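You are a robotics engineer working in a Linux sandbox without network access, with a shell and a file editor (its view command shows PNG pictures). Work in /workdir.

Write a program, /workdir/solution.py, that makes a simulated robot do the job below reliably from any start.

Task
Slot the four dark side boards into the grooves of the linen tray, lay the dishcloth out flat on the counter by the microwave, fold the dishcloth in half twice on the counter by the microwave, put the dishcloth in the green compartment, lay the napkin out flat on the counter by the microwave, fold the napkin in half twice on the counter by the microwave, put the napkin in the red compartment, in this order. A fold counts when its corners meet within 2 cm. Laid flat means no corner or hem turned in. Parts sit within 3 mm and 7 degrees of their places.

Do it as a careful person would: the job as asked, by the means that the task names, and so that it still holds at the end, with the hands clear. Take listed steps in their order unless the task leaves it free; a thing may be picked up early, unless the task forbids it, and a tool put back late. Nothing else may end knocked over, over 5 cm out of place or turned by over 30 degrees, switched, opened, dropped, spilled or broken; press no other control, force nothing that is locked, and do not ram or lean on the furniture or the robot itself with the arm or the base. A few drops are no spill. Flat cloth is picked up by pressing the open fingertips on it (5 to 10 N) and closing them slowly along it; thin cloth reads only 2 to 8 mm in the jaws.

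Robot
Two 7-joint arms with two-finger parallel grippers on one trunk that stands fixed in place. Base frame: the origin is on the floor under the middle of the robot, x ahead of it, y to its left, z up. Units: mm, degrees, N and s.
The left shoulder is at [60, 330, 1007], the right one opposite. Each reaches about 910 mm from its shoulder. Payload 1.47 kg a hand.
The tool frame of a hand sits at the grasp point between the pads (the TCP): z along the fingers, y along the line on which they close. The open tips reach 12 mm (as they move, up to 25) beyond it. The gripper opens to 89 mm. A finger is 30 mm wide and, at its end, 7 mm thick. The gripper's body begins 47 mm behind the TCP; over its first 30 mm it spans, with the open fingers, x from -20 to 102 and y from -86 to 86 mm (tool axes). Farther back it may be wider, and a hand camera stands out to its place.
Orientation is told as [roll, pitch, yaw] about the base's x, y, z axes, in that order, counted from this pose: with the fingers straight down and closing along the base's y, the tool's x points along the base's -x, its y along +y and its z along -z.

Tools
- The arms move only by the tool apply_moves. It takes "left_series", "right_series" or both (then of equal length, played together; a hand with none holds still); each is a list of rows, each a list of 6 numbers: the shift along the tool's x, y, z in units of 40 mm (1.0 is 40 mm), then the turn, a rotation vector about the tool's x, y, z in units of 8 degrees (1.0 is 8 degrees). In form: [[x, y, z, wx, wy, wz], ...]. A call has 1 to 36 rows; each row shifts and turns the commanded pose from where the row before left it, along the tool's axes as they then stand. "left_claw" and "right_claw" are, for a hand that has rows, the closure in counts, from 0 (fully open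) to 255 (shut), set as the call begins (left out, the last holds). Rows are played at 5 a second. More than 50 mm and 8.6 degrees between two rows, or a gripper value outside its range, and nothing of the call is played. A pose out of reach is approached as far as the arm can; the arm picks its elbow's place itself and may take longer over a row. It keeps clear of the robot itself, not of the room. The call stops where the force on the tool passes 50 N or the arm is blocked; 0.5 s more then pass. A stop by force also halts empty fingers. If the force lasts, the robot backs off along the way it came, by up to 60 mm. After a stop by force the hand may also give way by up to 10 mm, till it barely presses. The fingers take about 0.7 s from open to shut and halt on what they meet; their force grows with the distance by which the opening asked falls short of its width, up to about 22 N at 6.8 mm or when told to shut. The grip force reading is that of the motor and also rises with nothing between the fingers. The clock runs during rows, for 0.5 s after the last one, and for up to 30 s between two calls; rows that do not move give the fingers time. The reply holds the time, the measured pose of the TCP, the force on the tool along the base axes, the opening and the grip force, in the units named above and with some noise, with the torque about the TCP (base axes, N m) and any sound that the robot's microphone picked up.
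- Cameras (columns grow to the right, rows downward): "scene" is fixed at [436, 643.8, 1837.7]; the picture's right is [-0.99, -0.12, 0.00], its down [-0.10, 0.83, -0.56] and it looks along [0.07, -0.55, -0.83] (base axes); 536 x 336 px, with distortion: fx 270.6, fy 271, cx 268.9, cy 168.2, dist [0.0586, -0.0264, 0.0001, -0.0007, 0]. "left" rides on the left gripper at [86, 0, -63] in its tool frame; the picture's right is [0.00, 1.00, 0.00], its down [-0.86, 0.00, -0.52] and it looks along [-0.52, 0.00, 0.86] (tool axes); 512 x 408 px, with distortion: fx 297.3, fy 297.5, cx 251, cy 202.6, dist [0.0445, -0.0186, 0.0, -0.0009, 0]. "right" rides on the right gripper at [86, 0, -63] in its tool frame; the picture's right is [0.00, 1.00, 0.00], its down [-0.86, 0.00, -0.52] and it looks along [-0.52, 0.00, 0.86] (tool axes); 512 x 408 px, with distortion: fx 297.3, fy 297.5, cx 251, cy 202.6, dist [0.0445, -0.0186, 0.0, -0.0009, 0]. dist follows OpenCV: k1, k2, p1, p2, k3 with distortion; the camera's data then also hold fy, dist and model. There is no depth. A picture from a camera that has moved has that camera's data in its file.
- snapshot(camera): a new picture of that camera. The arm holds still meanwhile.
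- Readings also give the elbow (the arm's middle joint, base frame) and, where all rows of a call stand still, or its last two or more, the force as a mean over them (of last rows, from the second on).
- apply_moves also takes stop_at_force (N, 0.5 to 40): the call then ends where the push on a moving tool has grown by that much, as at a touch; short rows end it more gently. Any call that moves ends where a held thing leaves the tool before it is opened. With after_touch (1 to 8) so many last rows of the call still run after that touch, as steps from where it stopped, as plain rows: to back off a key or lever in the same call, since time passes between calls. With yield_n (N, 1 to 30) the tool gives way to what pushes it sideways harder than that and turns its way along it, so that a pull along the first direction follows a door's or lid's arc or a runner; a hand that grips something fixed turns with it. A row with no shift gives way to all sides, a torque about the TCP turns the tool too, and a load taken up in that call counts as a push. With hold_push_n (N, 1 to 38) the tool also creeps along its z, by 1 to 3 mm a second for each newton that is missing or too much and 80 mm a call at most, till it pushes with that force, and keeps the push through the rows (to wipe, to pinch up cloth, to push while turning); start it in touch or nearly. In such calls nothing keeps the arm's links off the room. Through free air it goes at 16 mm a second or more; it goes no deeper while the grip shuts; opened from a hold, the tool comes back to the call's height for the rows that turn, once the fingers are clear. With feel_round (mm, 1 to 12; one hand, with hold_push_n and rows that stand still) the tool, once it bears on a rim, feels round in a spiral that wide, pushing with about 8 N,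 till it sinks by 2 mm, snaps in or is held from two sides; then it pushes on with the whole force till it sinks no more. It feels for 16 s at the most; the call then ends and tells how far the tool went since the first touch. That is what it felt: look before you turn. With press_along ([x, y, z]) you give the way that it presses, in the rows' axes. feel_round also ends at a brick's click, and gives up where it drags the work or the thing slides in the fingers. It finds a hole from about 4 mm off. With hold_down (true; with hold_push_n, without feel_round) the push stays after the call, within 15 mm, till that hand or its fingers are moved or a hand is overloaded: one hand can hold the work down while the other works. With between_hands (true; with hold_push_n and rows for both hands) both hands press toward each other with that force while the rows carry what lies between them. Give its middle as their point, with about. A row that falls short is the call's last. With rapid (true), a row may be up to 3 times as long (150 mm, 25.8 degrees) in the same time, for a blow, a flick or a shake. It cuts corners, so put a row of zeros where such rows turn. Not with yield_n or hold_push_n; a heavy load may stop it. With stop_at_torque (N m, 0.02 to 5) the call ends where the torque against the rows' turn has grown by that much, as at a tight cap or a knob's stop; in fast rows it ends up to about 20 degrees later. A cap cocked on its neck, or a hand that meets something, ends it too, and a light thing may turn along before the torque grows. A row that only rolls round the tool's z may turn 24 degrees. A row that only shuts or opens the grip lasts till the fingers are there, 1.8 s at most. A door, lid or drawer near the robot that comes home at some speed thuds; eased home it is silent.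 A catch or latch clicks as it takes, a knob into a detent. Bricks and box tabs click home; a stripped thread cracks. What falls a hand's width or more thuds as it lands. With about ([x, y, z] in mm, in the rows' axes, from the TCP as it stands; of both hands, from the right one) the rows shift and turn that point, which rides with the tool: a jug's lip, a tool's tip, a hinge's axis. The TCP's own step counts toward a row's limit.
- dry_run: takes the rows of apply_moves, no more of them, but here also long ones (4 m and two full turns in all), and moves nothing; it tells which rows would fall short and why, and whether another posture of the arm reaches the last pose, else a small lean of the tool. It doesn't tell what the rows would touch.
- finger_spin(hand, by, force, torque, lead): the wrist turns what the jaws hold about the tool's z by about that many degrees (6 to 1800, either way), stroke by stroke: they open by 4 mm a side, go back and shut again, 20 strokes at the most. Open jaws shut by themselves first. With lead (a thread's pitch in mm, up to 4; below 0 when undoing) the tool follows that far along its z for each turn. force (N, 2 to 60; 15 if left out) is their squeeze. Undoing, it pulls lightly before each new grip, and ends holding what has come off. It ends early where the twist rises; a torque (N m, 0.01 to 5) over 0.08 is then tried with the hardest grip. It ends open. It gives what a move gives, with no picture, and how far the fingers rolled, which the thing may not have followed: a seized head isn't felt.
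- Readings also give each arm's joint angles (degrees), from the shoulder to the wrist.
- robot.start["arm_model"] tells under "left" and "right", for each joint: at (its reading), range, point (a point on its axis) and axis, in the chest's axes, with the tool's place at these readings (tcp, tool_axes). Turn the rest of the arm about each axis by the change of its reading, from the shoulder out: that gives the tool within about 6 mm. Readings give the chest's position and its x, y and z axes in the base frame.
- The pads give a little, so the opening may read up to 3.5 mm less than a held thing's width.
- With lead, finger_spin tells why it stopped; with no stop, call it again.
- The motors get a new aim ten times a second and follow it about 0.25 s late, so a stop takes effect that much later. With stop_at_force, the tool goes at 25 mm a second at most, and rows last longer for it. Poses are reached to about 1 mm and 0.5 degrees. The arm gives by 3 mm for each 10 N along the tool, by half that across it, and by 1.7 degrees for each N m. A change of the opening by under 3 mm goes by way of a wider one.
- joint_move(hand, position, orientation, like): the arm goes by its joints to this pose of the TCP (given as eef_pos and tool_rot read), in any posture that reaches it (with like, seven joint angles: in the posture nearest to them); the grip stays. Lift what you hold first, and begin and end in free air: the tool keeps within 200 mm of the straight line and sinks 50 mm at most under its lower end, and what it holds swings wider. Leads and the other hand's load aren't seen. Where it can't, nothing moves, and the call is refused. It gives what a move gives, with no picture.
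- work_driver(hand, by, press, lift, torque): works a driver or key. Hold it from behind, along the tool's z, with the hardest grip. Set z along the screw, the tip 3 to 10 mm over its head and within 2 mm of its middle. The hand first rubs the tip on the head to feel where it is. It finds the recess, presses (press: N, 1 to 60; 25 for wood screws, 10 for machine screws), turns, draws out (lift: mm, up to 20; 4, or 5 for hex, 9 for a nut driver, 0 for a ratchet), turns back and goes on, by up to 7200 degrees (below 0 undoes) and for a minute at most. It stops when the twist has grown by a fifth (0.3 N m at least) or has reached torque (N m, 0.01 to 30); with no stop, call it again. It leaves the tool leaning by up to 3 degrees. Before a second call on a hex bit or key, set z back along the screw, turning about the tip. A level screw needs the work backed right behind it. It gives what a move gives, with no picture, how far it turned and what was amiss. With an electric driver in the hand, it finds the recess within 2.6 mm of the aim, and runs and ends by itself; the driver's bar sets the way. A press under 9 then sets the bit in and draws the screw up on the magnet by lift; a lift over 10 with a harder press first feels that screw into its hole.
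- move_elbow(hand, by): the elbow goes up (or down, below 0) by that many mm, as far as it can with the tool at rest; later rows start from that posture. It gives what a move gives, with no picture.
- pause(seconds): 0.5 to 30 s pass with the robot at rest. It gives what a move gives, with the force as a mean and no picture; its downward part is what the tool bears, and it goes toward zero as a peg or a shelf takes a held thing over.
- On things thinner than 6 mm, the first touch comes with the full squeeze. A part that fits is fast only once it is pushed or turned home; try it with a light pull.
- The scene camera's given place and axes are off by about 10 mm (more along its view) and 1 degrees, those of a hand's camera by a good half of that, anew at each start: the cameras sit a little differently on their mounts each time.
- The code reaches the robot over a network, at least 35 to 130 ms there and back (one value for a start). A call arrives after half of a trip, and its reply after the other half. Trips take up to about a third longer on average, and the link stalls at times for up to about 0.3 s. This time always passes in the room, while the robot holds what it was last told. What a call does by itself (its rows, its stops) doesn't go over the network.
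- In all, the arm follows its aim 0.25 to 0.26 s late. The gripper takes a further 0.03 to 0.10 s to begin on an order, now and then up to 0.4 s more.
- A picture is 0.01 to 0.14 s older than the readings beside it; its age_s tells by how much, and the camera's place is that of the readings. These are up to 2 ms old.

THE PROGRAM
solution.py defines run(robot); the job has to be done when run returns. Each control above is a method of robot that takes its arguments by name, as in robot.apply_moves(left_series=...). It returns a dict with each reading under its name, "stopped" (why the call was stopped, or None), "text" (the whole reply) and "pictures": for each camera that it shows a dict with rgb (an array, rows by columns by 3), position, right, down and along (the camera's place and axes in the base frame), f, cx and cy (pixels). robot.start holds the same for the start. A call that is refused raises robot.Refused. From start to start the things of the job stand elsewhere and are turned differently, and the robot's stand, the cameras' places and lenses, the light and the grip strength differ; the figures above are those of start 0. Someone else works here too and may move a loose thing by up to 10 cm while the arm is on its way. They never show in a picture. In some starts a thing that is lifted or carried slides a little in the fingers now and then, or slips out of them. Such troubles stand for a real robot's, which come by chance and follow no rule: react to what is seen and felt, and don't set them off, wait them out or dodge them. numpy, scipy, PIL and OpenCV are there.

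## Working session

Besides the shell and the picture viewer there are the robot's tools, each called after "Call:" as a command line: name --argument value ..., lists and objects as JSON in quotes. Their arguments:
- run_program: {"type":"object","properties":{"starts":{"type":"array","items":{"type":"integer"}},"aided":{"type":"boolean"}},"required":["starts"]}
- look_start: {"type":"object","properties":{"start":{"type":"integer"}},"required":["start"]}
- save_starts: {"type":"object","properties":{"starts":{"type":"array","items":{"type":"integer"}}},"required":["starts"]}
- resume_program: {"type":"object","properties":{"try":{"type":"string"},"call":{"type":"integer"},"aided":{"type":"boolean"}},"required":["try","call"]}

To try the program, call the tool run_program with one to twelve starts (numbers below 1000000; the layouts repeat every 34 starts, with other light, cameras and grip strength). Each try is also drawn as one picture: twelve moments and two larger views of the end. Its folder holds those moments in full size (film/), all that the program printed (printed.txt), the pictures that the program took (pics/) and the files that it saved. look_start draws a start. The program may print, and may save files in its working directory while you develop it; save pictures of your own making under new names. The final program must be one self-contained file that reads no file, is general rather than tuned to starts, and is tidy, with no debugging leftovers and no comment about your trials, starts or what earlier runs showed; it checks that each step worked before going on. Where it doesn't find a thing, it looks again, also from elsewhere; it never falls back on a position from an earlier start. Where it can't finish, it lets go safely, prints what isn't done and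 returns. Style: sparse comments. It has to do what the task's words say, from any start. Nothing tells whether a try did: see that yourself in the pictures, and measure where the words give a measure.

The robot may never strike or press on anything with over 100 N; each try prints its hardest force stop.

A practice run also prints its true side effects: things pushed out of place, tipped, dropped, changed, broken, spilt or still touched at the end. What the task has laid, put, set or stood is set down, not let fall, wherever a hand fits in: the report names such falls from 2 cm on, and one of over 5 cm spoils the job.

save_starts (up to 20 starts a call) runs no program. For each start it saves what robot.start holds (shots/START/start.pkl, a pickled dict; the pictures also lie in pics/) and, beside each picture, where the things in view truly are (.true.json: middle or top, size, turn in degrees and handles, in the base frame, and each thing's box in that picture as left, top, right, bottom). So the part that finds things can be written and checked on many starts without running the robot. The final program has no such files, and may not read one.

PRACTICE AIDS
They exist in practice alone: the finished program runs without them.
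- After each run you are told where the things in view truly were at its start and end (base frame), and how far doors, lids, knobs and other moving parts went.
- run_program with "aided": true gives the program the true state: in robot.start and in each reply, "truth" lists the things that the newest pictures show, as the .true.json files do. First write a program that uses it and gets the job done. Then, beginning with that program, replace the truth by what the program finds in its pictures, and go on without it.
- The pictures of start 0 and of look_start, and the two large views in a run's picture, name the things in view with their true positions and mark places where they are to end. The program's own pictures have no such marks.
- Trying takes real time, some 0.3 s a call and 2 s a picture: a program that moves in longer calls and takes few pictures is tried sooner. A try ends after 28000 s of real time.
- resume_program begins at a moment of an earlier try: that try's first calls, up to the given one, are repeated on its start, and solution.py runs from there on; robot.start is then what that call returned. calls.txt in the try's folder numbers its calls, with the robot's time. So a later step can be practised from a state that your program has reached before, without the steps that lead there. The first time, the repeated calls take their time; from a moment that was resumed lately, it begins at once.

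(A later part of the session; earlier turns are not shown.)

View /workdir/dev/v.png

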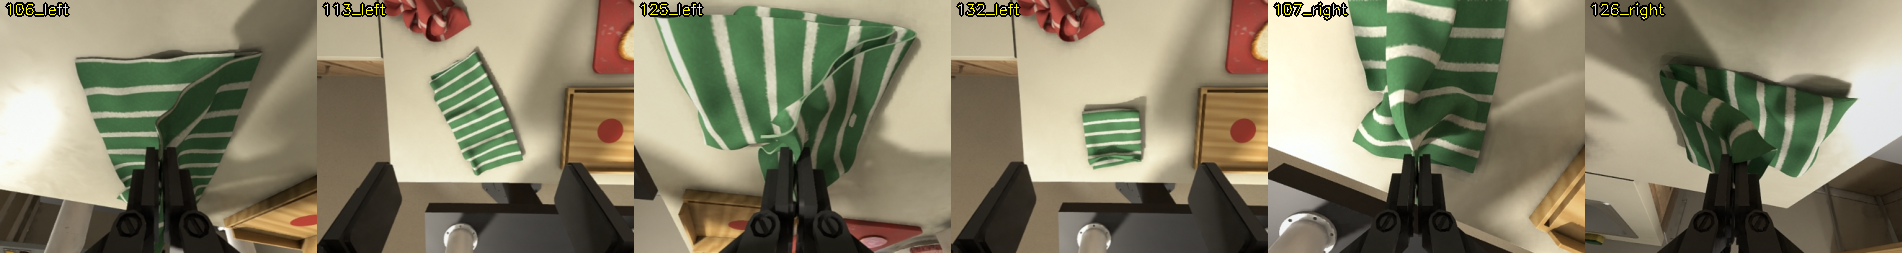

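```bash
cd /workdir && ls && ls parts dev runs && wc -l parts/* && cat parts/a_core.py
```

```text
__pycache__
dev
parts
pics
runs
shots
solution.py
start0
dev:
base0.py
base1.py
dbg.py
lg.sh
lib.py
mk.sh
mont.py
pin.py
res.sh
scenes0.png
scenes1.png
scenes2.png
seq.py
sol.py
summ.py
t_boards.py
t_e1.py
t_e2.py
t_e3.py
t_e4.py
t_e5.py
t_e6.py
t_e7.py
v.png
var.sh

parts:
a_core.py
b_tray.py
c_boardsee.py
d_clothsee.py
f_survey.py
g_boards.py
h_linen.py

runs:
003_start0
004_start0
005_start0
005_start1
005_start2
005_start4
006_start0
006_start1
007_start13
007_start14
007_start3
007_start33
008_start13
008_start14
008_start3
008_start33
009_start3
010_start13
010_start3
011_start13
011_start14
011_start20
011_start22
011_start3
011_start5
012_start0
012_start1
012_start2
012_start4
012_start6
012_start9
013_start0
013_start1
013_start2
013_start4
013_start6
013_start9
014_start4
015_start4
016_start4
017_start4
018_start4
019_start4
  221 parts/a_core.py
   95 parts/b_tray.py
   60 parts/c_boardsee.py
   97 parts/d_clothsee.py
   81 parts/f_survey.py
  137 parts/g_boards.py
  188 parts/h_linen.py
  879 total
"""Build the linen tray, then flatten, fold and stow the dishcloth and the napkin."""
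import itertools

import cv2
import numpy as np
from scipy import ndimage
from scipy.optimize import least_squares
from scipy.spatial.transform import Rotation

HANDS = ("left", "right")
SIDE = {"left": 1, "right": -1}
OTHER = {"left": "right", "right": "left"}
FINGERS_DOWN = np.diag([-1.0, 1.0, -1.0])
OPEN = 88.7
TIP = 24.5
WRIST_BACK, WRIST_ASIDE, ARM_SPAN = 247.0, 76.0, 636.0

DISC_GAP, DISC_RADIUS, TRAY_FLOOR = 194.0, 30.0, 16.0
BOARD_LENGTH, BOARD_THICK, BOARD_HEIGHT, BOARD_TOP = 180.0, 6.0, 54.0, 59.0
CLOTH_SIDE = 280.0
GROOVES = [(95, -98, 90), (95, 98, 90), (-2, 194, 0), (-2, -194, 0)]


class Failure(Exception):
    """A step that cannot be completed."""


def unit(v):
    return np.asarray(v, float) / max(np.linalg.norm(v), 1e-9)


def heading(degrees):
    return np.array([np.cos(np.radians(degrees)), np.sin(np.radians(degrees))])


def bearing(v):
    return np.degrees(np.arctan2(v[1], v[0]))


def nearest(angle, to, period=360):
    return to + (angle - to + period / 2) % period - period / 2


def pose(xy, z, yaw, lean=(0, 0)):
    """TCP place, unwrapped yaw, and the level direction in which the fingers lean (degrees)."""
    return np.array([xy[0], xy[1], z, yaw, lean[0], lean[1]], float)


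def shifted(p, xy=(0, 0), z=0.0):
    return p + pose(xy, z, 0)


def lean_matrix(lean):
    return Rotation.from_rotvec([lean[1], -lean[0], 0], degrees=True).as_matrix()


def axes(p):
    return lean_matrix(p[4:]) @ Rotation.from_euler("z", p[3], degrees=True).as_matrix() @ FINGERS_DOWN


def pose_of(place, frame, near_yaw):
    z = frame[:, 2]
    lean = np.degrees(np.arctan2(np.hypot(z[0], z[1]), -z[2])) * unit(z[:2])
    spin = lean_matrix(lean).T @ frame @ FINGERS_DOWN
    return pose(place, place[2], nearest(bearing(spin[:, 0]), near_yaw), lean)


def row_between(a, b):
    frame = axes(a)
    turn = Rotation.from_matrix(frame.T @ axes(b)).as_rotvec(degrees=True)
    return np.r_[frame.T @ (b[:3] - a[:3]) / 40, turn / 8].tolist()


class View:
    """A picture with its camera; mount corrects the given place and axes, in the camera's frame."""

    def __init__(self, picture, mount=(0,) * 6):
        self.picture = picture
        self.rgb = picture["rgb"]
        given = Rotation.from_matrix(np.array([picture[k] for k in ("right", "down", "along")]).T)
        self.origin = np.array(picture["position"]) + given.apply(mount[:3])
        self.frame = (given * Rotation.from_rotvec(mount[3:], degrees=True)).as_matrix()
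        self.lens = np.array([[picture["f"], 0, picture["cx"]],
                              [0, picture.get("fy", picture["f"]), picture["cy"]], [0, 0, 1]])
        self.dist = np.array(picture.get("dist", np.zeros(5)), float)

    def rays(self, pixels):
        flat = cv2.undistortPoints(np.asarray(pixels, float).reshape(-1, 1, 2), self.lens, self.dist)[:, 0]
        return np.c_[flat, np.ones(len(flat))] @ self.frame.T

    def on_level(self, pixels, z):
        rays = self.rays(pixels)
        return self.origin[:2] + rays[:, :2] * ((z - self.origin[2]) / np.minimum(rays[:, 2:], -1e-3))

    def project(self, points):
        local = (np.asarray(points, float) - self.origin) @ self.frame
        depth = np.maximum(local[..., 2], 1e-3)
        x, y = local[..., 0] / depth, local[..., 1] / depth
        r = np.minimum(x * x + y * y, 2.0)
        k1, k2, p1, p2, k3 = self.dist
        gain = 1 + r * (k1 + r * (k2 + r * k3))
        x, y = np.clip(x, -3, 3), np.clip(y, -3, 3)
        u = x * gain + 2 * p1 * x * y + p2 * (r + 2 * x * x)
        v = y * gain + 2 * p2 * x * y + p1 * (r + 2 * y * y)
        return np.stack([u, v], -1) * np.diag(self.lens)[:2] + self.lens[:2, 2]

    def sample(self, image, xy, z, outside=0):
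        """Values of an image at the level places xy (rows by columns by 2)."""
        pixels = self.project(np.dstack([xy, np.broadcast_to(z, xy.shape[:2])])).astype(np.float32)
        return cv2.remap(image, pixels, None, cv2.INTER_LINEAR, borderValue=outside)

    def tints(self):
        """Log ratios of red and of blue to green."""
        light = np.log(cv2.GaussianBlur(self.rgb.astype(np.float32), (0, 0), 0.6) + 6)
        return light[..., 0] - light[..., 1], light[..., 2] - light[..., 1]


class Arms:
    """Moves the hands through absolute poses and keeps the latest readings."""

    def __init__(self, robot):
        self.robot = robot
        self.reading = robot.start
        self.mount = {hand: np.zeros(6) for hand in HANDS}
        chest = np.array(robot.start["chest position"])
        self.shoulder = {hand: chest + robot.start["arm_model"][hand]["point"][0] for hand in HANDS}
        self.aim = {hand: self.measured(hand) for hand in HANDS}

    def measured(self, hand):
        place = self.reading[hand + "_eef_pos"]
        turn = Rotation.from_euler("xyz", self.reading[hand + "_tool_rot"], degrees=True)
        wound = SIDE[hand] * (self.reading[hand + "_joint angles"][6] + 180)
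        return pose_of(place, turn.as_matrix() @ FINGERS_DOWN, bearing(self.outward(hand, place)) + wound)

    def width(self, hand):
        return self.reading[hand + "_grip_width"]

    def force(self, hand):
        return np.array(self.reading[hand + "_force"])

    def span(self, hand, p):
        """Distance from the shoulder to the wrist that the pose needs."""
        z = axes(p)[:, 2]
        arm = p[:3] - WRIST_BACK * z - self.shoulder[hand]
        return np.hypot(arm @ z, np.linalg.norm(arm - (arm @ z) * z) - WRIST_ASIDE)

    def outward(self, hand, xy):
        return unit(xy[:2] - self.shoulder[hand][:2])

    def reaching(self, hand, p, way=None, most=65):
        """The pose with the least added lean that brings it within reach."""
        if self.span(hand, p) <= ARM_SPAN:
            return p
        way = self.outward(hand, p) if way is None else way
        options = [p + pose((0, 0), 0, 0, way * lean) for lean in range(most + 1)]
        return min(options, key=lambda q: max(self.span(hand, q), ARM_SPAN))

    def move(self, paths, step=100, turn=22, grip=None, rest=0, **options):
        """Play the hands' waypoints together; returns why it stopped early, or None."""
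        paths = {hand: [self.reaching(hand, p) for p in np.atleast_2d(path)] for hand, path in paths.items()}
        tracks = {hand: [self.aim[hand]] for hand in paths}
        for leg in range(max(map(len, paths.values()))):
            goals = {hand: path[min(leg, len(path) - 1)] for hand, path in paths.items()}
            gaps = np.array([goals[hand] - tracks[hand][-1] for hand in paths])
            shift = np.linalg.norm(gaps[:, :3], axis=1).max() / (step[leg] if np.ndim(step) else step)
            swing = (np.abs(gaps[:, 3]) + np.linalg.norm(gaps[:, 4:], axis=1)).max() / turn
            count = int(np.ceil(max(shift, swing, 0.5)))
            for hand in paths:
                tracks[hand] += list(np.linspace(tracks[hand][-1], goals[hand], count + 1)[1:])
        for hand, track in tracks.items():
            track += [track[-1]] * rest
            opening = grip.get(hand) if isinstance(grip, dict) else grip
            if opening is not None:
                options[hand + "_claw"] = int(np.clip(round(255 * (1 - opening / OPEN)), 0, 255))
        for first in range(0, len(track) - 1, 36):
            parts = {hand: track[first:first + 37] for hand, track in tracks.items()}
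            series = {hand + "_series": [row_between(a, b) for a, b in zip(part, part[1:])]
                      for hand, part in parts.items()}
            rows = np.concatenate(list(series.values()))
            if np.linalg.norm(rows[:, :3], axis=1).max() > 1.24 or np.linalg.norm(rows[:, 3:], axis=1).max() > 1.06:
                series["rapid"] = True
            self.reading = self.robot.apply_moves(**series, **options)
            for hand, part in parts.items():
                short = np.linalg.norm(self.measured(hand) - part[-1]) > 9 + 0.5 * np.linalg.norm(self.force(hand))
                drifted = short or self.reading["stopped"] or "hold_push_n" in options
                if short and not self.reading["stopped"] and "hold_push_n" not in options: say(self, hand, "SHORT %s" % part[-1].round().tolist())  #D
                self.aim[hand] = self.measured(hand) if drifted else part[-1]
            if self.reading["stopped"]:
                if "as was asked" not in self.reading["stopped"]: log("STOP", self.reading["clock"], self.reading["stopped"])  #D
                break
        return self.reading["stopped"]

    def grip(self, hands, opening, rest=0):
        return self.move({hand: self.aim[hand] for hand in hands}, grip=opening, rest=rest)

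    def settle(self, hand, goal, point, within=0.3):
        """Nudge the hand until a point that rides with it is level with where the goal would put it."""
        local = axes(goal).T @ (point - goal[:3])
        for _ in range(4):
            now = self.measured(hand)
            gap = (point - now[:3] - axes(now) @ local)[:2]
            if np.linalg.norm(gap) < within:
                break
            self.move({hand: shifted(self.aim[hand], gap)})

    def look(self, camera):
        return View(self.robot.snapshot(camera=camera)["pictures"][camera], self.mount[camera])

    def viewpoint(self, hand, target, distance, yaw, lean, right=0.0, down=-0.15):
        """A reachable pose that shows the target above the fingers in the hand's picture."""
        start = View(self.robot.start["pictures"][hand])
        turn = Rotation.from_euler("xyz", self.robot.start[hand + "_tool_rot"], degrees=True)
        tool = turn.as_matrix() @ FINGERS_DOWN
        sight = tool.T @ (start.origin - self.robot.start[hand + "_eef_pos"]
                          + distance * start.frame @ unit([right, down, 1]))
        options = []
        for extra in range(0, 41, 2):
            p = pose((0, 0), 0, yaw, lean + extra * self.outward(hand, target))
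            p[:3] = target - axes(p) @ sight
            options.append(p)
        return min(options, key=lambda q: max(self.span(hand, q), ARM_SPAN - 15))
```

```bash
cd /workdir && cat parts/h_linen.py parts/d_clothsee.py
```

```text
class Linen:
    """Flattens, folds and stows one cloth on the counter to the left of the tray."""

    GAPE, PRESS = 42.0, 7.0

    def __init__(self, place, colour):
        self.place, self.arms, self.colour = place, place.arms, colour
        self.table = place.tray
        self.low = place.counter + TIP
        self.middle = self.table.place(15, 420)
        self.ahead, self.left = heading(self.table.yaw), heading(self.table.yaw + 90)
        self.tried = []
        self.grid = level_grid(self.table.xy, self.table.yaw, np.arange(-200.0, 400), np.arange(200.0, 700))

    def outlines(self, hand):
        return cloth_outlines(self.arms.look(hand), self.colour, self.grid, self.place.counter + 2)

    def see(self):
        arms = self.arms
        for x, y in ((80, 420), (210, 470), (40, 330), (40, 540), (190, 330)):
            above = arms.viewpoint("left", np.r_[self.table.place(x, y), self.place.counter], 470, 180, (22, 0))
            arms.move({"left": above, "right": self.place.rest_pose("right")}, grip=OPEN, rest=1)
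            outline = next(iter(self.outlines("left")), None)
            if outline and outline.whole:
                log("see", round(outline.area), [(c.xy.round().tolist(), round(float(c.score), 2)) for c in outline.corners[:4]])  #D
                return outline
        raise Failure("it was not found")

    def grasp_pose(self, hand, xy, closing, near=None):
        """Fingertips level on the counter, closing along the given bearing."""
        out = self.arms.outward(hand, xy)
        yaw = nearest(closing - 90, bearing(out) + 215 * SIDE[hand] if near is None else near, 180)
        return self.arms.reaching(hand, pose(xy, self.low, yaw), heading(nearest(yaw, bearing(out), 180)))

    def move(self, paths, **options):
        """Move by poses that give the fingertips' place instead of the TCP's."""
        return self.arms.move({hand: [self.tcp(p) for p in np.atleast_2d(path)] for hand, path in paths.items()},
                              **options)

    def tcp(self, p):
        frame = axes(p)
        tip = TIP * frame[:, 2] - 15 * frame[:, 0] * np.clip(4 * frame[2, 0], -1, 1)
        return shifted(p, -tip[:2], -TIP * (1 + frame[2, 2]) + 15 * abs(frame[2, 0]))

    def pinch(self, grasps, inward):
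        """Press one fingertip on the cloth, and sweep the hem up to it with the other."""
        arms = self.arms
        self.move({hand: [shifted(p, z=110), shifted(p, z=25)] for hand, p in grasps.items()},
                  step=[90, 35], grip=self.GAPE)
        self.move({hand: shifted(p, z=-0.5) for hand, p in grasps.items()}, step=8)
        for opening in np.linspace(self.GAPE, 0, 4):
            sweep = self.GAPE / 8 * (opening < self.GAPE)
            arms.move({hand: shifted(arms.aim[hand], sweep * inward[hand],
                                     (0.1 if sweep else 0.3) * (arms.force(hand)[2] - self.PRESS))
                       for hand in grasps}, grip=opening)
            if not sweep: [say(arms, hand, "down") for hand in grasps]  #D
        for hand in grasps: say(arms, hand, "shut")  #D
        return all(arms.width(hand) > 1 for hand in grasps)

    def let_go(self, hands):
        arms = self.arms
        arms.grip(hands, self.GAPE, rest=1)
        arms.move({hand: [shifted(arms.aim[hand], z=z) for z in (30, 110)] for hand in hands}, step=[15, 45])

    def spot(self, x, y, inset=21.0):
        """A corner of the square where the cloth is to lie; x and y are signs."""
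        return self.middle + (CLOTH_SIDE / 2 - inset) * (x * self.ahead + y * self.left)

    def corner_grasp(self, hand, corner, inward):
        """The pinch for a corner, and the yaw that then turns its bisector to inward."""
        twist = nearest(bearing(inward) - bearing(corner.inward), 0)
        xy = corner.xy + 30 * corner.inward
        near = bearing(self.arms.outward(hand, xy)) + 195 * SIDE[hand] - twist / 2
        grasp = self.grasp_pose(hand, xy, bearing(corner.inward), near)
        return grasp, np.clip(grasp[3] + twist, near + twist / 2 - 130, near + twist / 2 + 130)

    def flatten(self):
        for _ in range(10):
            outline = self.see()
            if outline.flat() and self.in_place(outline):
                return outline
            worth, action, details = max(self.options(outline), key=lambda option: option[0])
            log("  do", action.__name__, float(worth), [getattr(d, "xy", np.array(d)).round().tolist() for d in details])  #D
            self.tried = self.tried[-4:] + [corner.xy for corner in details if isinstance(corner, Corner)]
            action(*details)
        raise Failure("it could not be laid flat")

    def in_place(self, outline):
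        spots = [self.spot(x, y, 0) for x in (-1, 1) for y in (-1, 1)]
        return all(np.linalg.norm(outline.tips() - spot, axis=1).min() < 45 for spot in spots)

    def options(self, outline):
        def fresh(corner):
            return corner.score * 0.3 ** sum(np.linalg.norm(corner.xy - xy) < 15 for xy in self.tried)

        for corner in outline.corners:
            out = unit(corner.xy - outline.centre) - 0.7 * corner.inward + (self.middle - outline.centre) / 150
            x, y = np.sign(out @ self.ahead), np.sign(out @ self.left)
            gain = (self.spot(x, y, 0) - corner.xy) @ unit(x * self.ahead + y * self.left)
            yield fresh(corner) * np.clip(gain / 90, 0.02, 1) * 0.6, self.drag, (corner, x, y)
        for right, left in itertools.permutations(outline.corners[:5], 2):
            chord = left.xy - right.xy
            if chord @ self.left < 175 or np.linalg.norm(right.xy - self.arms.shoulder["right"][:2]) > 850:
                continue
            hems = outline.hem(left, right), outline.hem(right, left)
            body = hems[0] - hems[1] if max(hems) > 0.3 else cross(right.inward + left.inward, chord)
            trust = 0.35 + 1.2 * max(hems) if np.linalg.norm(chord) < CLOTH_SIDE + 10 else 0
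            yield min(fresh(left), fresh(right)) * trust, self.spread, (left, right, -np.sign(body))

    def drag(self, corner, x, y):
        """Draw one corner low over the counter to its place."""
        out = unit(x * self.ahead + y * self.left)
        grasp, yaw = self.corner_grasp("left", corner, -out)
        if self.pinch({"left": grasp}):
            goal = pose(self.spot(x, y), self.low + 3, yaw)
            rise = min(45, np.linalg.norm(goal[:2] - grasp[:2]) / 4)
            self.move({"left": [shifted(0.8 * grasp + 0.2 * goal, z=rise), shifted(goal, -20 * out, rise / 3), goal]},
                      step=30, turn=14)
        self.let_go(["left"])

    def spread(self, left, right, x):
        """Hold one side taut in both hands, let the cloth hang, and lay it down while drawing back."""
        arms = self.arms
        plans = {hand: self.corner_grasp(hand, corner, -x * self.ahead - SIDE[hand] * self.left)
                 for hand, corner in zip(HANDS, (left, right))}

        def held(back, rise, slack=0):
            return {hand: pose(self.spot(x, SIDE[hand]) - back * x * self.ahead - slack / 2 * SIDE[hand] * self.left,
                               self.low + rise, plans[hand][1]) for hand in HANDS}

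        def through(*stages):
            return {hand: [stage[hand] for stage in stages] for hand in HANDS}

        if self.pinch({hand: plans[hand][0] for hand in HANDS}):
            raised = {hand: shifted(plans[hand][0], z=80) for hand in HANDS}
            lost = self.move(through(raised, held(230, 300, 20), held(290, 285, 4)), step=35, turn=8)
            for hand in HANDS: say(arms, hand, "hang")  #D
            arms.look("scene") if False else arms.robot.snapshot(camera="scene")  #D
            self.move(through(held(25, 15, 4), held(0, 3, 2)), step=20, turn=8)
        self.let_go(HANDS)

    def stroke(self, xy, shift):
        """Slide the cloth under the shut fingertips of the left hand."""
        start = self.grasp_pose("left", xy, bearing(shift))
        self.move({"left": [shifted(start, z=60), shifted(start, z=15), shifted(start, z=0)]}, step=[90, 25, 6], grip=0)
        say(self.arms, "left", "stroke")  #D
        pressed = shifted(self.arms.aim["left"], z=0.3 * (self.arms.force("left")[2] - 4))
        self.arms.move({"left": [pressed, shifted(pressed, shift), shifted(pressed, shift), shifted(pressed, shift, 50)]},
                       step=[5, 8, 8, 25])

    def fold(self, outline, body, way, centre, splay, tilt):
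        """Lift by the end opposite body, lay the lower half down toward way, and bring the rest back over it."""
        arms = self.arms
        tips = outline.tips()
        first = np.argmin((tips + np.roll(tips, -1, 0)) @ body)
        tips = np.roll(tips, -first, 0)
        ends, inward = dict(zip(HANDS, tips)), dict(zip(HANDS, map(unit, tips[:1:-1] - tips[:2])))
        hem, left = tips[0] - tips[1], heading(bearing(way) + 90)
        grasps = {}
        for hand in HANDS:
            yaw = nearest(bearing(inward[hand]) - 90, bearing(arms.outward(hand, centre)) + (270 if splay else 215) * SIDE[hand] - (bearing(way) - bearing(body)) / 2, 180)
            grasps[hand] = pose(ends[hand] + 9 * inward[hand] - (18 + 0.5 * splay) * SIDE[hand] * unit(hem), self.low, yaw,
                                tilt * inward[hand] - splay * SIDE[hand] * unit(hem))
        half = np.linalg.norm(grasps["left"][:2] - grasps["right"][:2]) / 2

        def held(hand, along, rise):
            return pose(centre + along * way + half * SIDE[hand] * left, self.low + rise,
                        grasps[hand][3] + nearest(bearing(way) - bearing(inward[hand]), 0), -15 * SIDE[hand] * left)

        if self.pinch(grasps, inward):
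            stages = [(-83, 285), (-83, 280), (-63, 245), (67, 125), (7, 70)]
            self.move({hand: [shifted(grasps[hand], 50 * body, 200)] + [held(hand, *stage) for stage in stages]
                       for hand in HANDS}, step=[35, 30, 2, 20, 20, 20], turn=8)
            for hand in HANDS: say(arms, hand, "mid")  #D
            paths = {}
            for hand in HANDS:
                end = held(hand, -64, 12)
                expected = end[:2] + 20 * SIDE[hand] * left
                seen = [corner for patch in self.outlines(hand) for corner in patch.corners
                        if corner.inward @ unit(way - SIDE[hand] * left) > 0.9 and np.linalg.norm(corner.xy - expected) < 50]
                log("  lower corner", expected, [(c.xy.round().tolist(), round(float(c.score), 2)) for c in seen])  #D
                if seen:
                    end[:2] = min(seen, key=lambda corner: corner.xy @ way).xy - (np.linalg.norm(hem) / 2 - half) * SIDE[hand] * left
                paths[hand] = [shifted(end, 23 * way, 15), shifted(end, 13 * way)]
            self.move(paths, step=15)
        self.let_go(HANDS)


def disc(radius):
    return cv2.getStructuringElement(cv2.MORPH_ELLIPSE, (2 * radius + 1, 2 * radius + 1))


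def cross(a, b):
    return a[..., 0] * b[..., 1] - a[..., 1] * b[..., 0]


class Corner:
    """A point of a cloth's outline, with the hems that leave it and how much it looks like a true corner."""

    def __init__(self, outline, index):
        self.index = index
        lines, self.runs = [], []
        for way in (1, -1):
            hem = outline[(index + way * np.arange(5, 400)) % len(outline)]
            middle = hem[:22].mean(0)
            along = np.linalg.svd(hem[:22] - middle)[2][0]
            along *= np.sign(along @ (middle - outline[index]))
            stray = np.abs(cross(along, hem - middle)) - 0.1 * np.arange(len(hem))
            lines.append((middle, along))
            self.runs.append(5 + np.argmax(stray > 1.5))
        (a, self.ahead), (b, self.behind) = lines
        self.angle = (bearing(self.behind) - bearing(self.ahead)) % 360
        self.inward = heading(bearing(self.ahead) + self.angle / 2)
        slant = cross(self.ahead, self.behind)
        self.xy = a + self.ahead * cross(b - a, self.behind) / slant if slant > 0.5 else outline[index]
        self.blunt = np.linalg.norm(outline - self.xy, axis=1).min()
        self.score = (np.exp(-((self.angle - 88) / 22) ** 2 - (self.blunt / 5) ** 2)
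                      * np.sqrt(np.prod(np.minimum(self.runs, 70)) / 70 ** 2))


class Outline:
    """A cloth's silhouette on the counter, counter-clockwise in steps of about a millimetre."""

    def __init__(self, points, whole):
        self.points, self.whole = points, whole
        self.polygon = points.astype(np.float32)
        moments = cv2.moments(self.polygon)
        self.area = moments["m00"]
        self.centre = np.array([moments["m10"], moments["m01"]]) / self.area
        ahead, behind = np.roll(points, -16, 0) - points, np.roll(points, 16, 0) - points
        angle = (bearing(behind.T) - bearing(ahead.T)) % 360
        tips = np.flatnonzero((angle < 150) & (angle == ndimage.minimum_filter1d(angle, 25, mode="wrap")))
        self.corners = sorted((Corner(points, i) for i in tips), key=lambda corner: -corner.score)

    def hem(self, first, second):
        """How much the outline from one corner to the next looks like one whole side of the cloth."""
        count = (second.index - first.index) % len(self.points)
        steps = np.diff(np.roll(self.points, -first.index, 0)[5:max(count - 5, 40):12], axis=0)
        kink = np.abs(nearest(np.diff(bearing(steps.T)), 0)).max()
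        return np.exp(-((count - CLOTH_SIDE + 8) / 28) ** 2 - (kink / 60) ** 4)

    def frame(self):
        """The corners of the smallest rectangle around it, counter-clockwise."""
        box = cv2.boxPoints(cv2.minAreaRect(self.polygon)).astype(float)
        return box[np.argsort(bearing((box - self.centre).T))]

    def tips(self):
        """The outline's outermost point toward each corner of its frame."""
        box = self.frame()
        ways = [unit(box[i] - box[i - 1]) + unit(box[i] - box[i - 3]) for i in range(4)]
        return np.array([self.points[np.argmax(self.points @ way)] for way in ways])

    def flat(self):
        tips = self.tips()
        sides = np.linalg.norm(tips - np.roll(tips, 1, 0), axis=1)
        diagonals = np.linalg.norm(tips[:2] - tips[2:], axis=1) / np.sqrt(2)
        dent = max(cv2.pointPolygonTest(tips.astype(np.float32), tuple(point), True) for point in self.points)
        if self.area > 60000: log("  flat?", sides, diagonals, dent)  #D
        return min(*sides, *diagonals) > CLOTH_SIDE - 12 and dent < 6

    def depth(self, xy):
        return cv2.pointPolygonTest(self.polygon, (float(xy[0]), float(xy[1])), True)


def cloth_outlines(view, colour, grid, z):
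    """Patches of the cloth's colour with its white stripes filled in, the largest first."""
    red, blue = view.tints()
    dye = np.minimum(-0.2 - red, -0.08 - blue) if colour == "green" else np.minimum(red - 0.5, blue + 0.25)
    dye[view.rgb.max(2) < 30] = -1
    mask = (view.sample(dye, grid, z, -1) > 0).astype(np.uint8)
    mask = cv2.morphologyEx(cv2.morphologyEx(mask, cv2.MORPH_OPEN, disc(1)), cv2.MORPH_CLOSE, disc(9))
    outlines = []
    for contour in cv2.findContours(mask, cv2.RETR_EXTERNAL, cv2.CHAIN_APPROX_NONE)[0]:
        if cv2.contourArea(contour) < 2000:
            continue
        points = ndimage.gaussian_filter1d(grid[contour[:, 0, 1], contour[:, 0, 0]], 1, axis=0, mode="wrap")
        if cross(points, np.roll(points, -1, 0)).sum() < 0:
            points = points[::-1]
        walked = np.r_[0, np.cumsum(np.linalg.norm(np.diff(points, axis=0), axis=1))]
        points = np.array([np.interp(np.arange(walked[-1]), walked, axis) for axis in points.T]).T
        pixels = view.project(np.c_[points, np.full(len(points), z)])
        outlines.append(Outline(points, (pixels > 3).all() and (pixels < np.array(red.shape[::-1]) - 4).all()))
    return sorted(outlines, key=lambda outline: -outline.area)
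```

```bash
cd /workdir && cat dev/mk.sh dev/res.sh dev/var.sh dev/dbg.py dev/t_e7.py dev/lg.sh dev/mont.py dev/lib.py
```

```text
#!/bin/bash
# mk.sh tailfile
cd /workdir; cat parts/[a-y]_*.py dev/dbg.py > dev/sol.py; cat dev/sol.py "$1" > solution.py; python3 -m py_compile solution.py
#!/bin/bash
# res.sh tail rundir : build with the calibration of that run inlined
cd /workdir; python3 - "$2" > /tmp/cal.py <<'P'
import pickle,sys
m,T=pickle.load(open('runs/'+sys.argv[1]+'/cal.pkl','rb'))
print('''def resumed(robot):
    w=Workplace(robot); w.arms.mount={h:np.array(v) for h,v in %r.items()}; w.tray=Tray(%f,%f,%f,%f); w.counter=w.tray.z-16
    _pickle.dump((w.arms.mount,vars(w.tray)),open('cal.pkl','wb'))
    return w
_Arms=Arms
class Arms(_Arms):
    def __init__(s,robot):
        robot.start.setdefault('pictures',{})
        for h in HANDS: robot.start['pictures'][h]=robot.snapshot(camera=h)['pictures'][h]
        robot.start.setdefault('arm_model',{h:{'point':[[60,330*SIDE[h],0]]} for h in HANDS})
        _Arms.__init__(s,robot)
'''%({h:v.tolist() for h,v in m.items()},*T['xy'],T['z'],T['yaw']))
P
cat /tmp/cal.py "$1" > /tmp/tail.py; dev/mk.sh /tmp/tail.py
#!/bin/bash
cd /workdir; (cat $1; echo "V=$3") > /tmp/var.py; dev/res.sh /tmp/var.py $2


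import time as _time, pickle as _pickle
_T0=_time.time()
def log(*a):
    with open('log.txt','a') as f: f.write(' '.join(str(np.round(x,1).tolist()) if isinstance(x,np.ndarray) else (f'{x:.2f}' if isinstance(x,float) else str(x)) for x in a)+'\n')
def say(a,h,tag=''):
    l=a.reading
    log(tag,h[0],'t',l['clock'],'rt',round(_time.time()-_T0),a.measured(h),'F',l[h+'_force'],'w',l[h+'_grip_width'],l[h+'_gripper_force'],'q',[round(x) for x in l[h+'_joint angles']])
def which(robot):
    p=robot.start['pictures']['scene']['position'][0]
    T={0:436,1:427.6,2:1085.6,4:776.3,6:1123.1,9:685.9,16:1131.3,21:944.0,24:1114.7,26:1128.9,27:476.8,31:317.7}
    return min(T,key=lambda k:abs(T[k]-p))
def run(robot):
    import traceback
    try: trial(robot)
    except Exception: log(traceback.format_exc()[-600:])
def truth(robot,name,tag='',cam='scene'):
    for t in robot.snapshot(camera=cam).get('truth',[]):
        if t['name']==name:
            log('T',tag,{k:v for k,v in t.items() if k not in('name','box','centre')}); return t
def tr(robot,name,tag):
    for t in robot.snapshot(camera='scene').get('truth',[])+robot.snapshot(camera='left').get('truth',[]):
        if t['name']==name:
            log('T',tag,np.array(t['own_corners']).astype(int).tolist(),t['lies_open'],t['top_z']); return
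def arc(c,g,end,n=10):
    d=np.linalg.norm(end[:2]-g[:2])
    return [shifted(g+(end-g)*(1-np.cos(t))/2,z=0.38*d*np.sin(t)**1.4) for t in np.linspace(0,np.pi-1e-6,n+1)[1:]]
def tipat(c,o,x,y): return max(o.tips(),key=lambda p:p@(x*c.ahead+y*c.left))
def trial(robot):
    w=resumed(robot); a=w.arms; c=Linen(w,'green'); o=c.see(); N='dishcloth'
    c.fold(o,c.ahead,heading(-65),c.middle+15*c.ahead,0,0); o=c.see(); tr(robot,N,'f1')
    c.fold(o,heading(25),heading(15),c.middle-25*c.left,15,1.5); o=c.see(); tr(robot,N,'f2')
#!/bin/bash
# lg.sh start [width]
cat $(ls -d /workdir/runs/*_start$1* | grep -E "_start$1(\$|[^0-9])" | tail -1)/log.txt | sed -E 's/ rt [0-9]+ \[[^]]*\]//; s/ q \[.*//; s/  +/ /g' | cut -c1-${2:-150}
import sys,cv2,numpy as np,glob,os
# mont.py cols scale files...
cols=int(sys.argv[1]); sc=float(sys.argv[2]); fs=sys.argv[3:]
ims=[]
for f in fs:
    a=cv2.imread(f); a=cv2.resize(a,None,fx=sc,fy=sc,interpolation=cv2.INTER_CUBIC if sc>1 else cv2.INTER_AREA)
    cv2.putText(a,os.path.basename(f)[:-4],(4,14),0,0.5,(0,0,0),3);cv2.putText(a,os.path.basename(f)[:-4],(4,14),0,0.5,(0,255,255),1)
    ims.append(a)
H=max(a.shape[0] for a in ims);W=max(a.shape[1] for a in ims)
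rows=(len(ims)+cols-1)//cols
m=np.zeros((rows*H,cols*W,3),np.uint8)
for i,a in enumerate(ims): m[i//cols*H:i//cols*H+a.shape[0],i%cols*W:i%cols*W+a.shape[1]]=a
cv2.imwrite('/workdir/dev/v.png',m)
import json,pickle,numpy as np,cv2
from scipy.spatial.transform import Rotation as Rot
def load(path):
    path=path.replace('.png','')
    d=json.load(open(path+'.json'))
    for k in ['position','right','down','along','dist']: d[k]=np.array(d[k],float)
    d['rgb']=cv2.imread(path+'.png')[...,::-1].copy()
    return d
def proj(p,X):
    R=np.array([p['right'],p['down'],p['along']])
    c=(np.asarray(X,float)-p['position'])@R.T
    z=np.maximum(c[...,2],1e-3)
    x=c[...,0]/z;y=c[...,1]/z;r=x*x+y*y
    k1,k2,p1,p2,k3=p['dist']
    rr=np.minimum(r,2.0)
    g=1+k1*rr+k2*rr*rr+k3*rr**3
    u=x*g+2*p1*x*y+p2*(r+2*x*x);v=y*g+p1*(r+2*y*y)+2*p2*x*y
    o=np.stack([u*p['f']+p['cx'],v*p['fy']+p['cy']],-1)
    o[r>3]=-1e4
    return o
def ortho(p,z,x0,x1,y0,y1,res=1.0,grid=50):
    xs=np.arange(x0,x1,res);ys=np.arange(y0,y1,res)
    X,Y=np.meshgrid(xs,ys,indexing='ij')
    uv=proj(p,np.stack([X,Y,np.full_like(X,z)],-1)).astype(np.float32)
    o=cv2.remap(p['rgb'],uv[...,0],uv[...,1],cv2.INTER_CUBIC)
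    if grid:
        for x in range(int(np.ceil(x0/grid))*grid,int(x1),grid):
            r=int((x-x0)/res);o[r,::6]=(0,0,255);cv2.putText(o,str(x),(0,r-2),0,0.35,(0,0,255),1)
        for y in range(int(np.ceil(y0/grid))*grid,int(y1),grid):
            c=int((y-y0)/res);o[::6,c]=(0,0,255);cv2.putText(o,str(y),(c+2,10),0,0.35,(0,0,255),1)
    return o
def save(a,f='/workdir/dev/v.png'): cv2.imwrite(f,a[...,::-1] if a.ndim==3 else a)
def draw(view,o,grid,z=912,marks=()):
    g=grid[::-1,::-1]; im=view.sample(view.rgb,g,z).copy()
    e0=g[1,0]-g[0,0]; e1=g[0,1]-g[0,0]
    px=lambda p:(int(round((p-g[0,0])@e1/(e1@e1))),int(round((p-g[0,0])@e0/(e0@e0))))
    for q in ([o] if not isinstance(o,list) else o):
        if q is None: continue
        for p in q.points[::2]: cv2.circle(im,px(p),0,(255,255,0),-1)
        for c in q.corners[:6]:
            cv2.line(im,px(c.xy),px(c.xy+20*c.inward),(0,255,255),1); cv2.putText(im,'%.2f/%d'%(c.score,c.angle),px(c.xy-12*c.inward),0,0.38,(0,0,255),1)
    for m in marks: cv2.drawMarker(im,px(np.array(m[:2])),(255,0,255),0,7)
    return im
```

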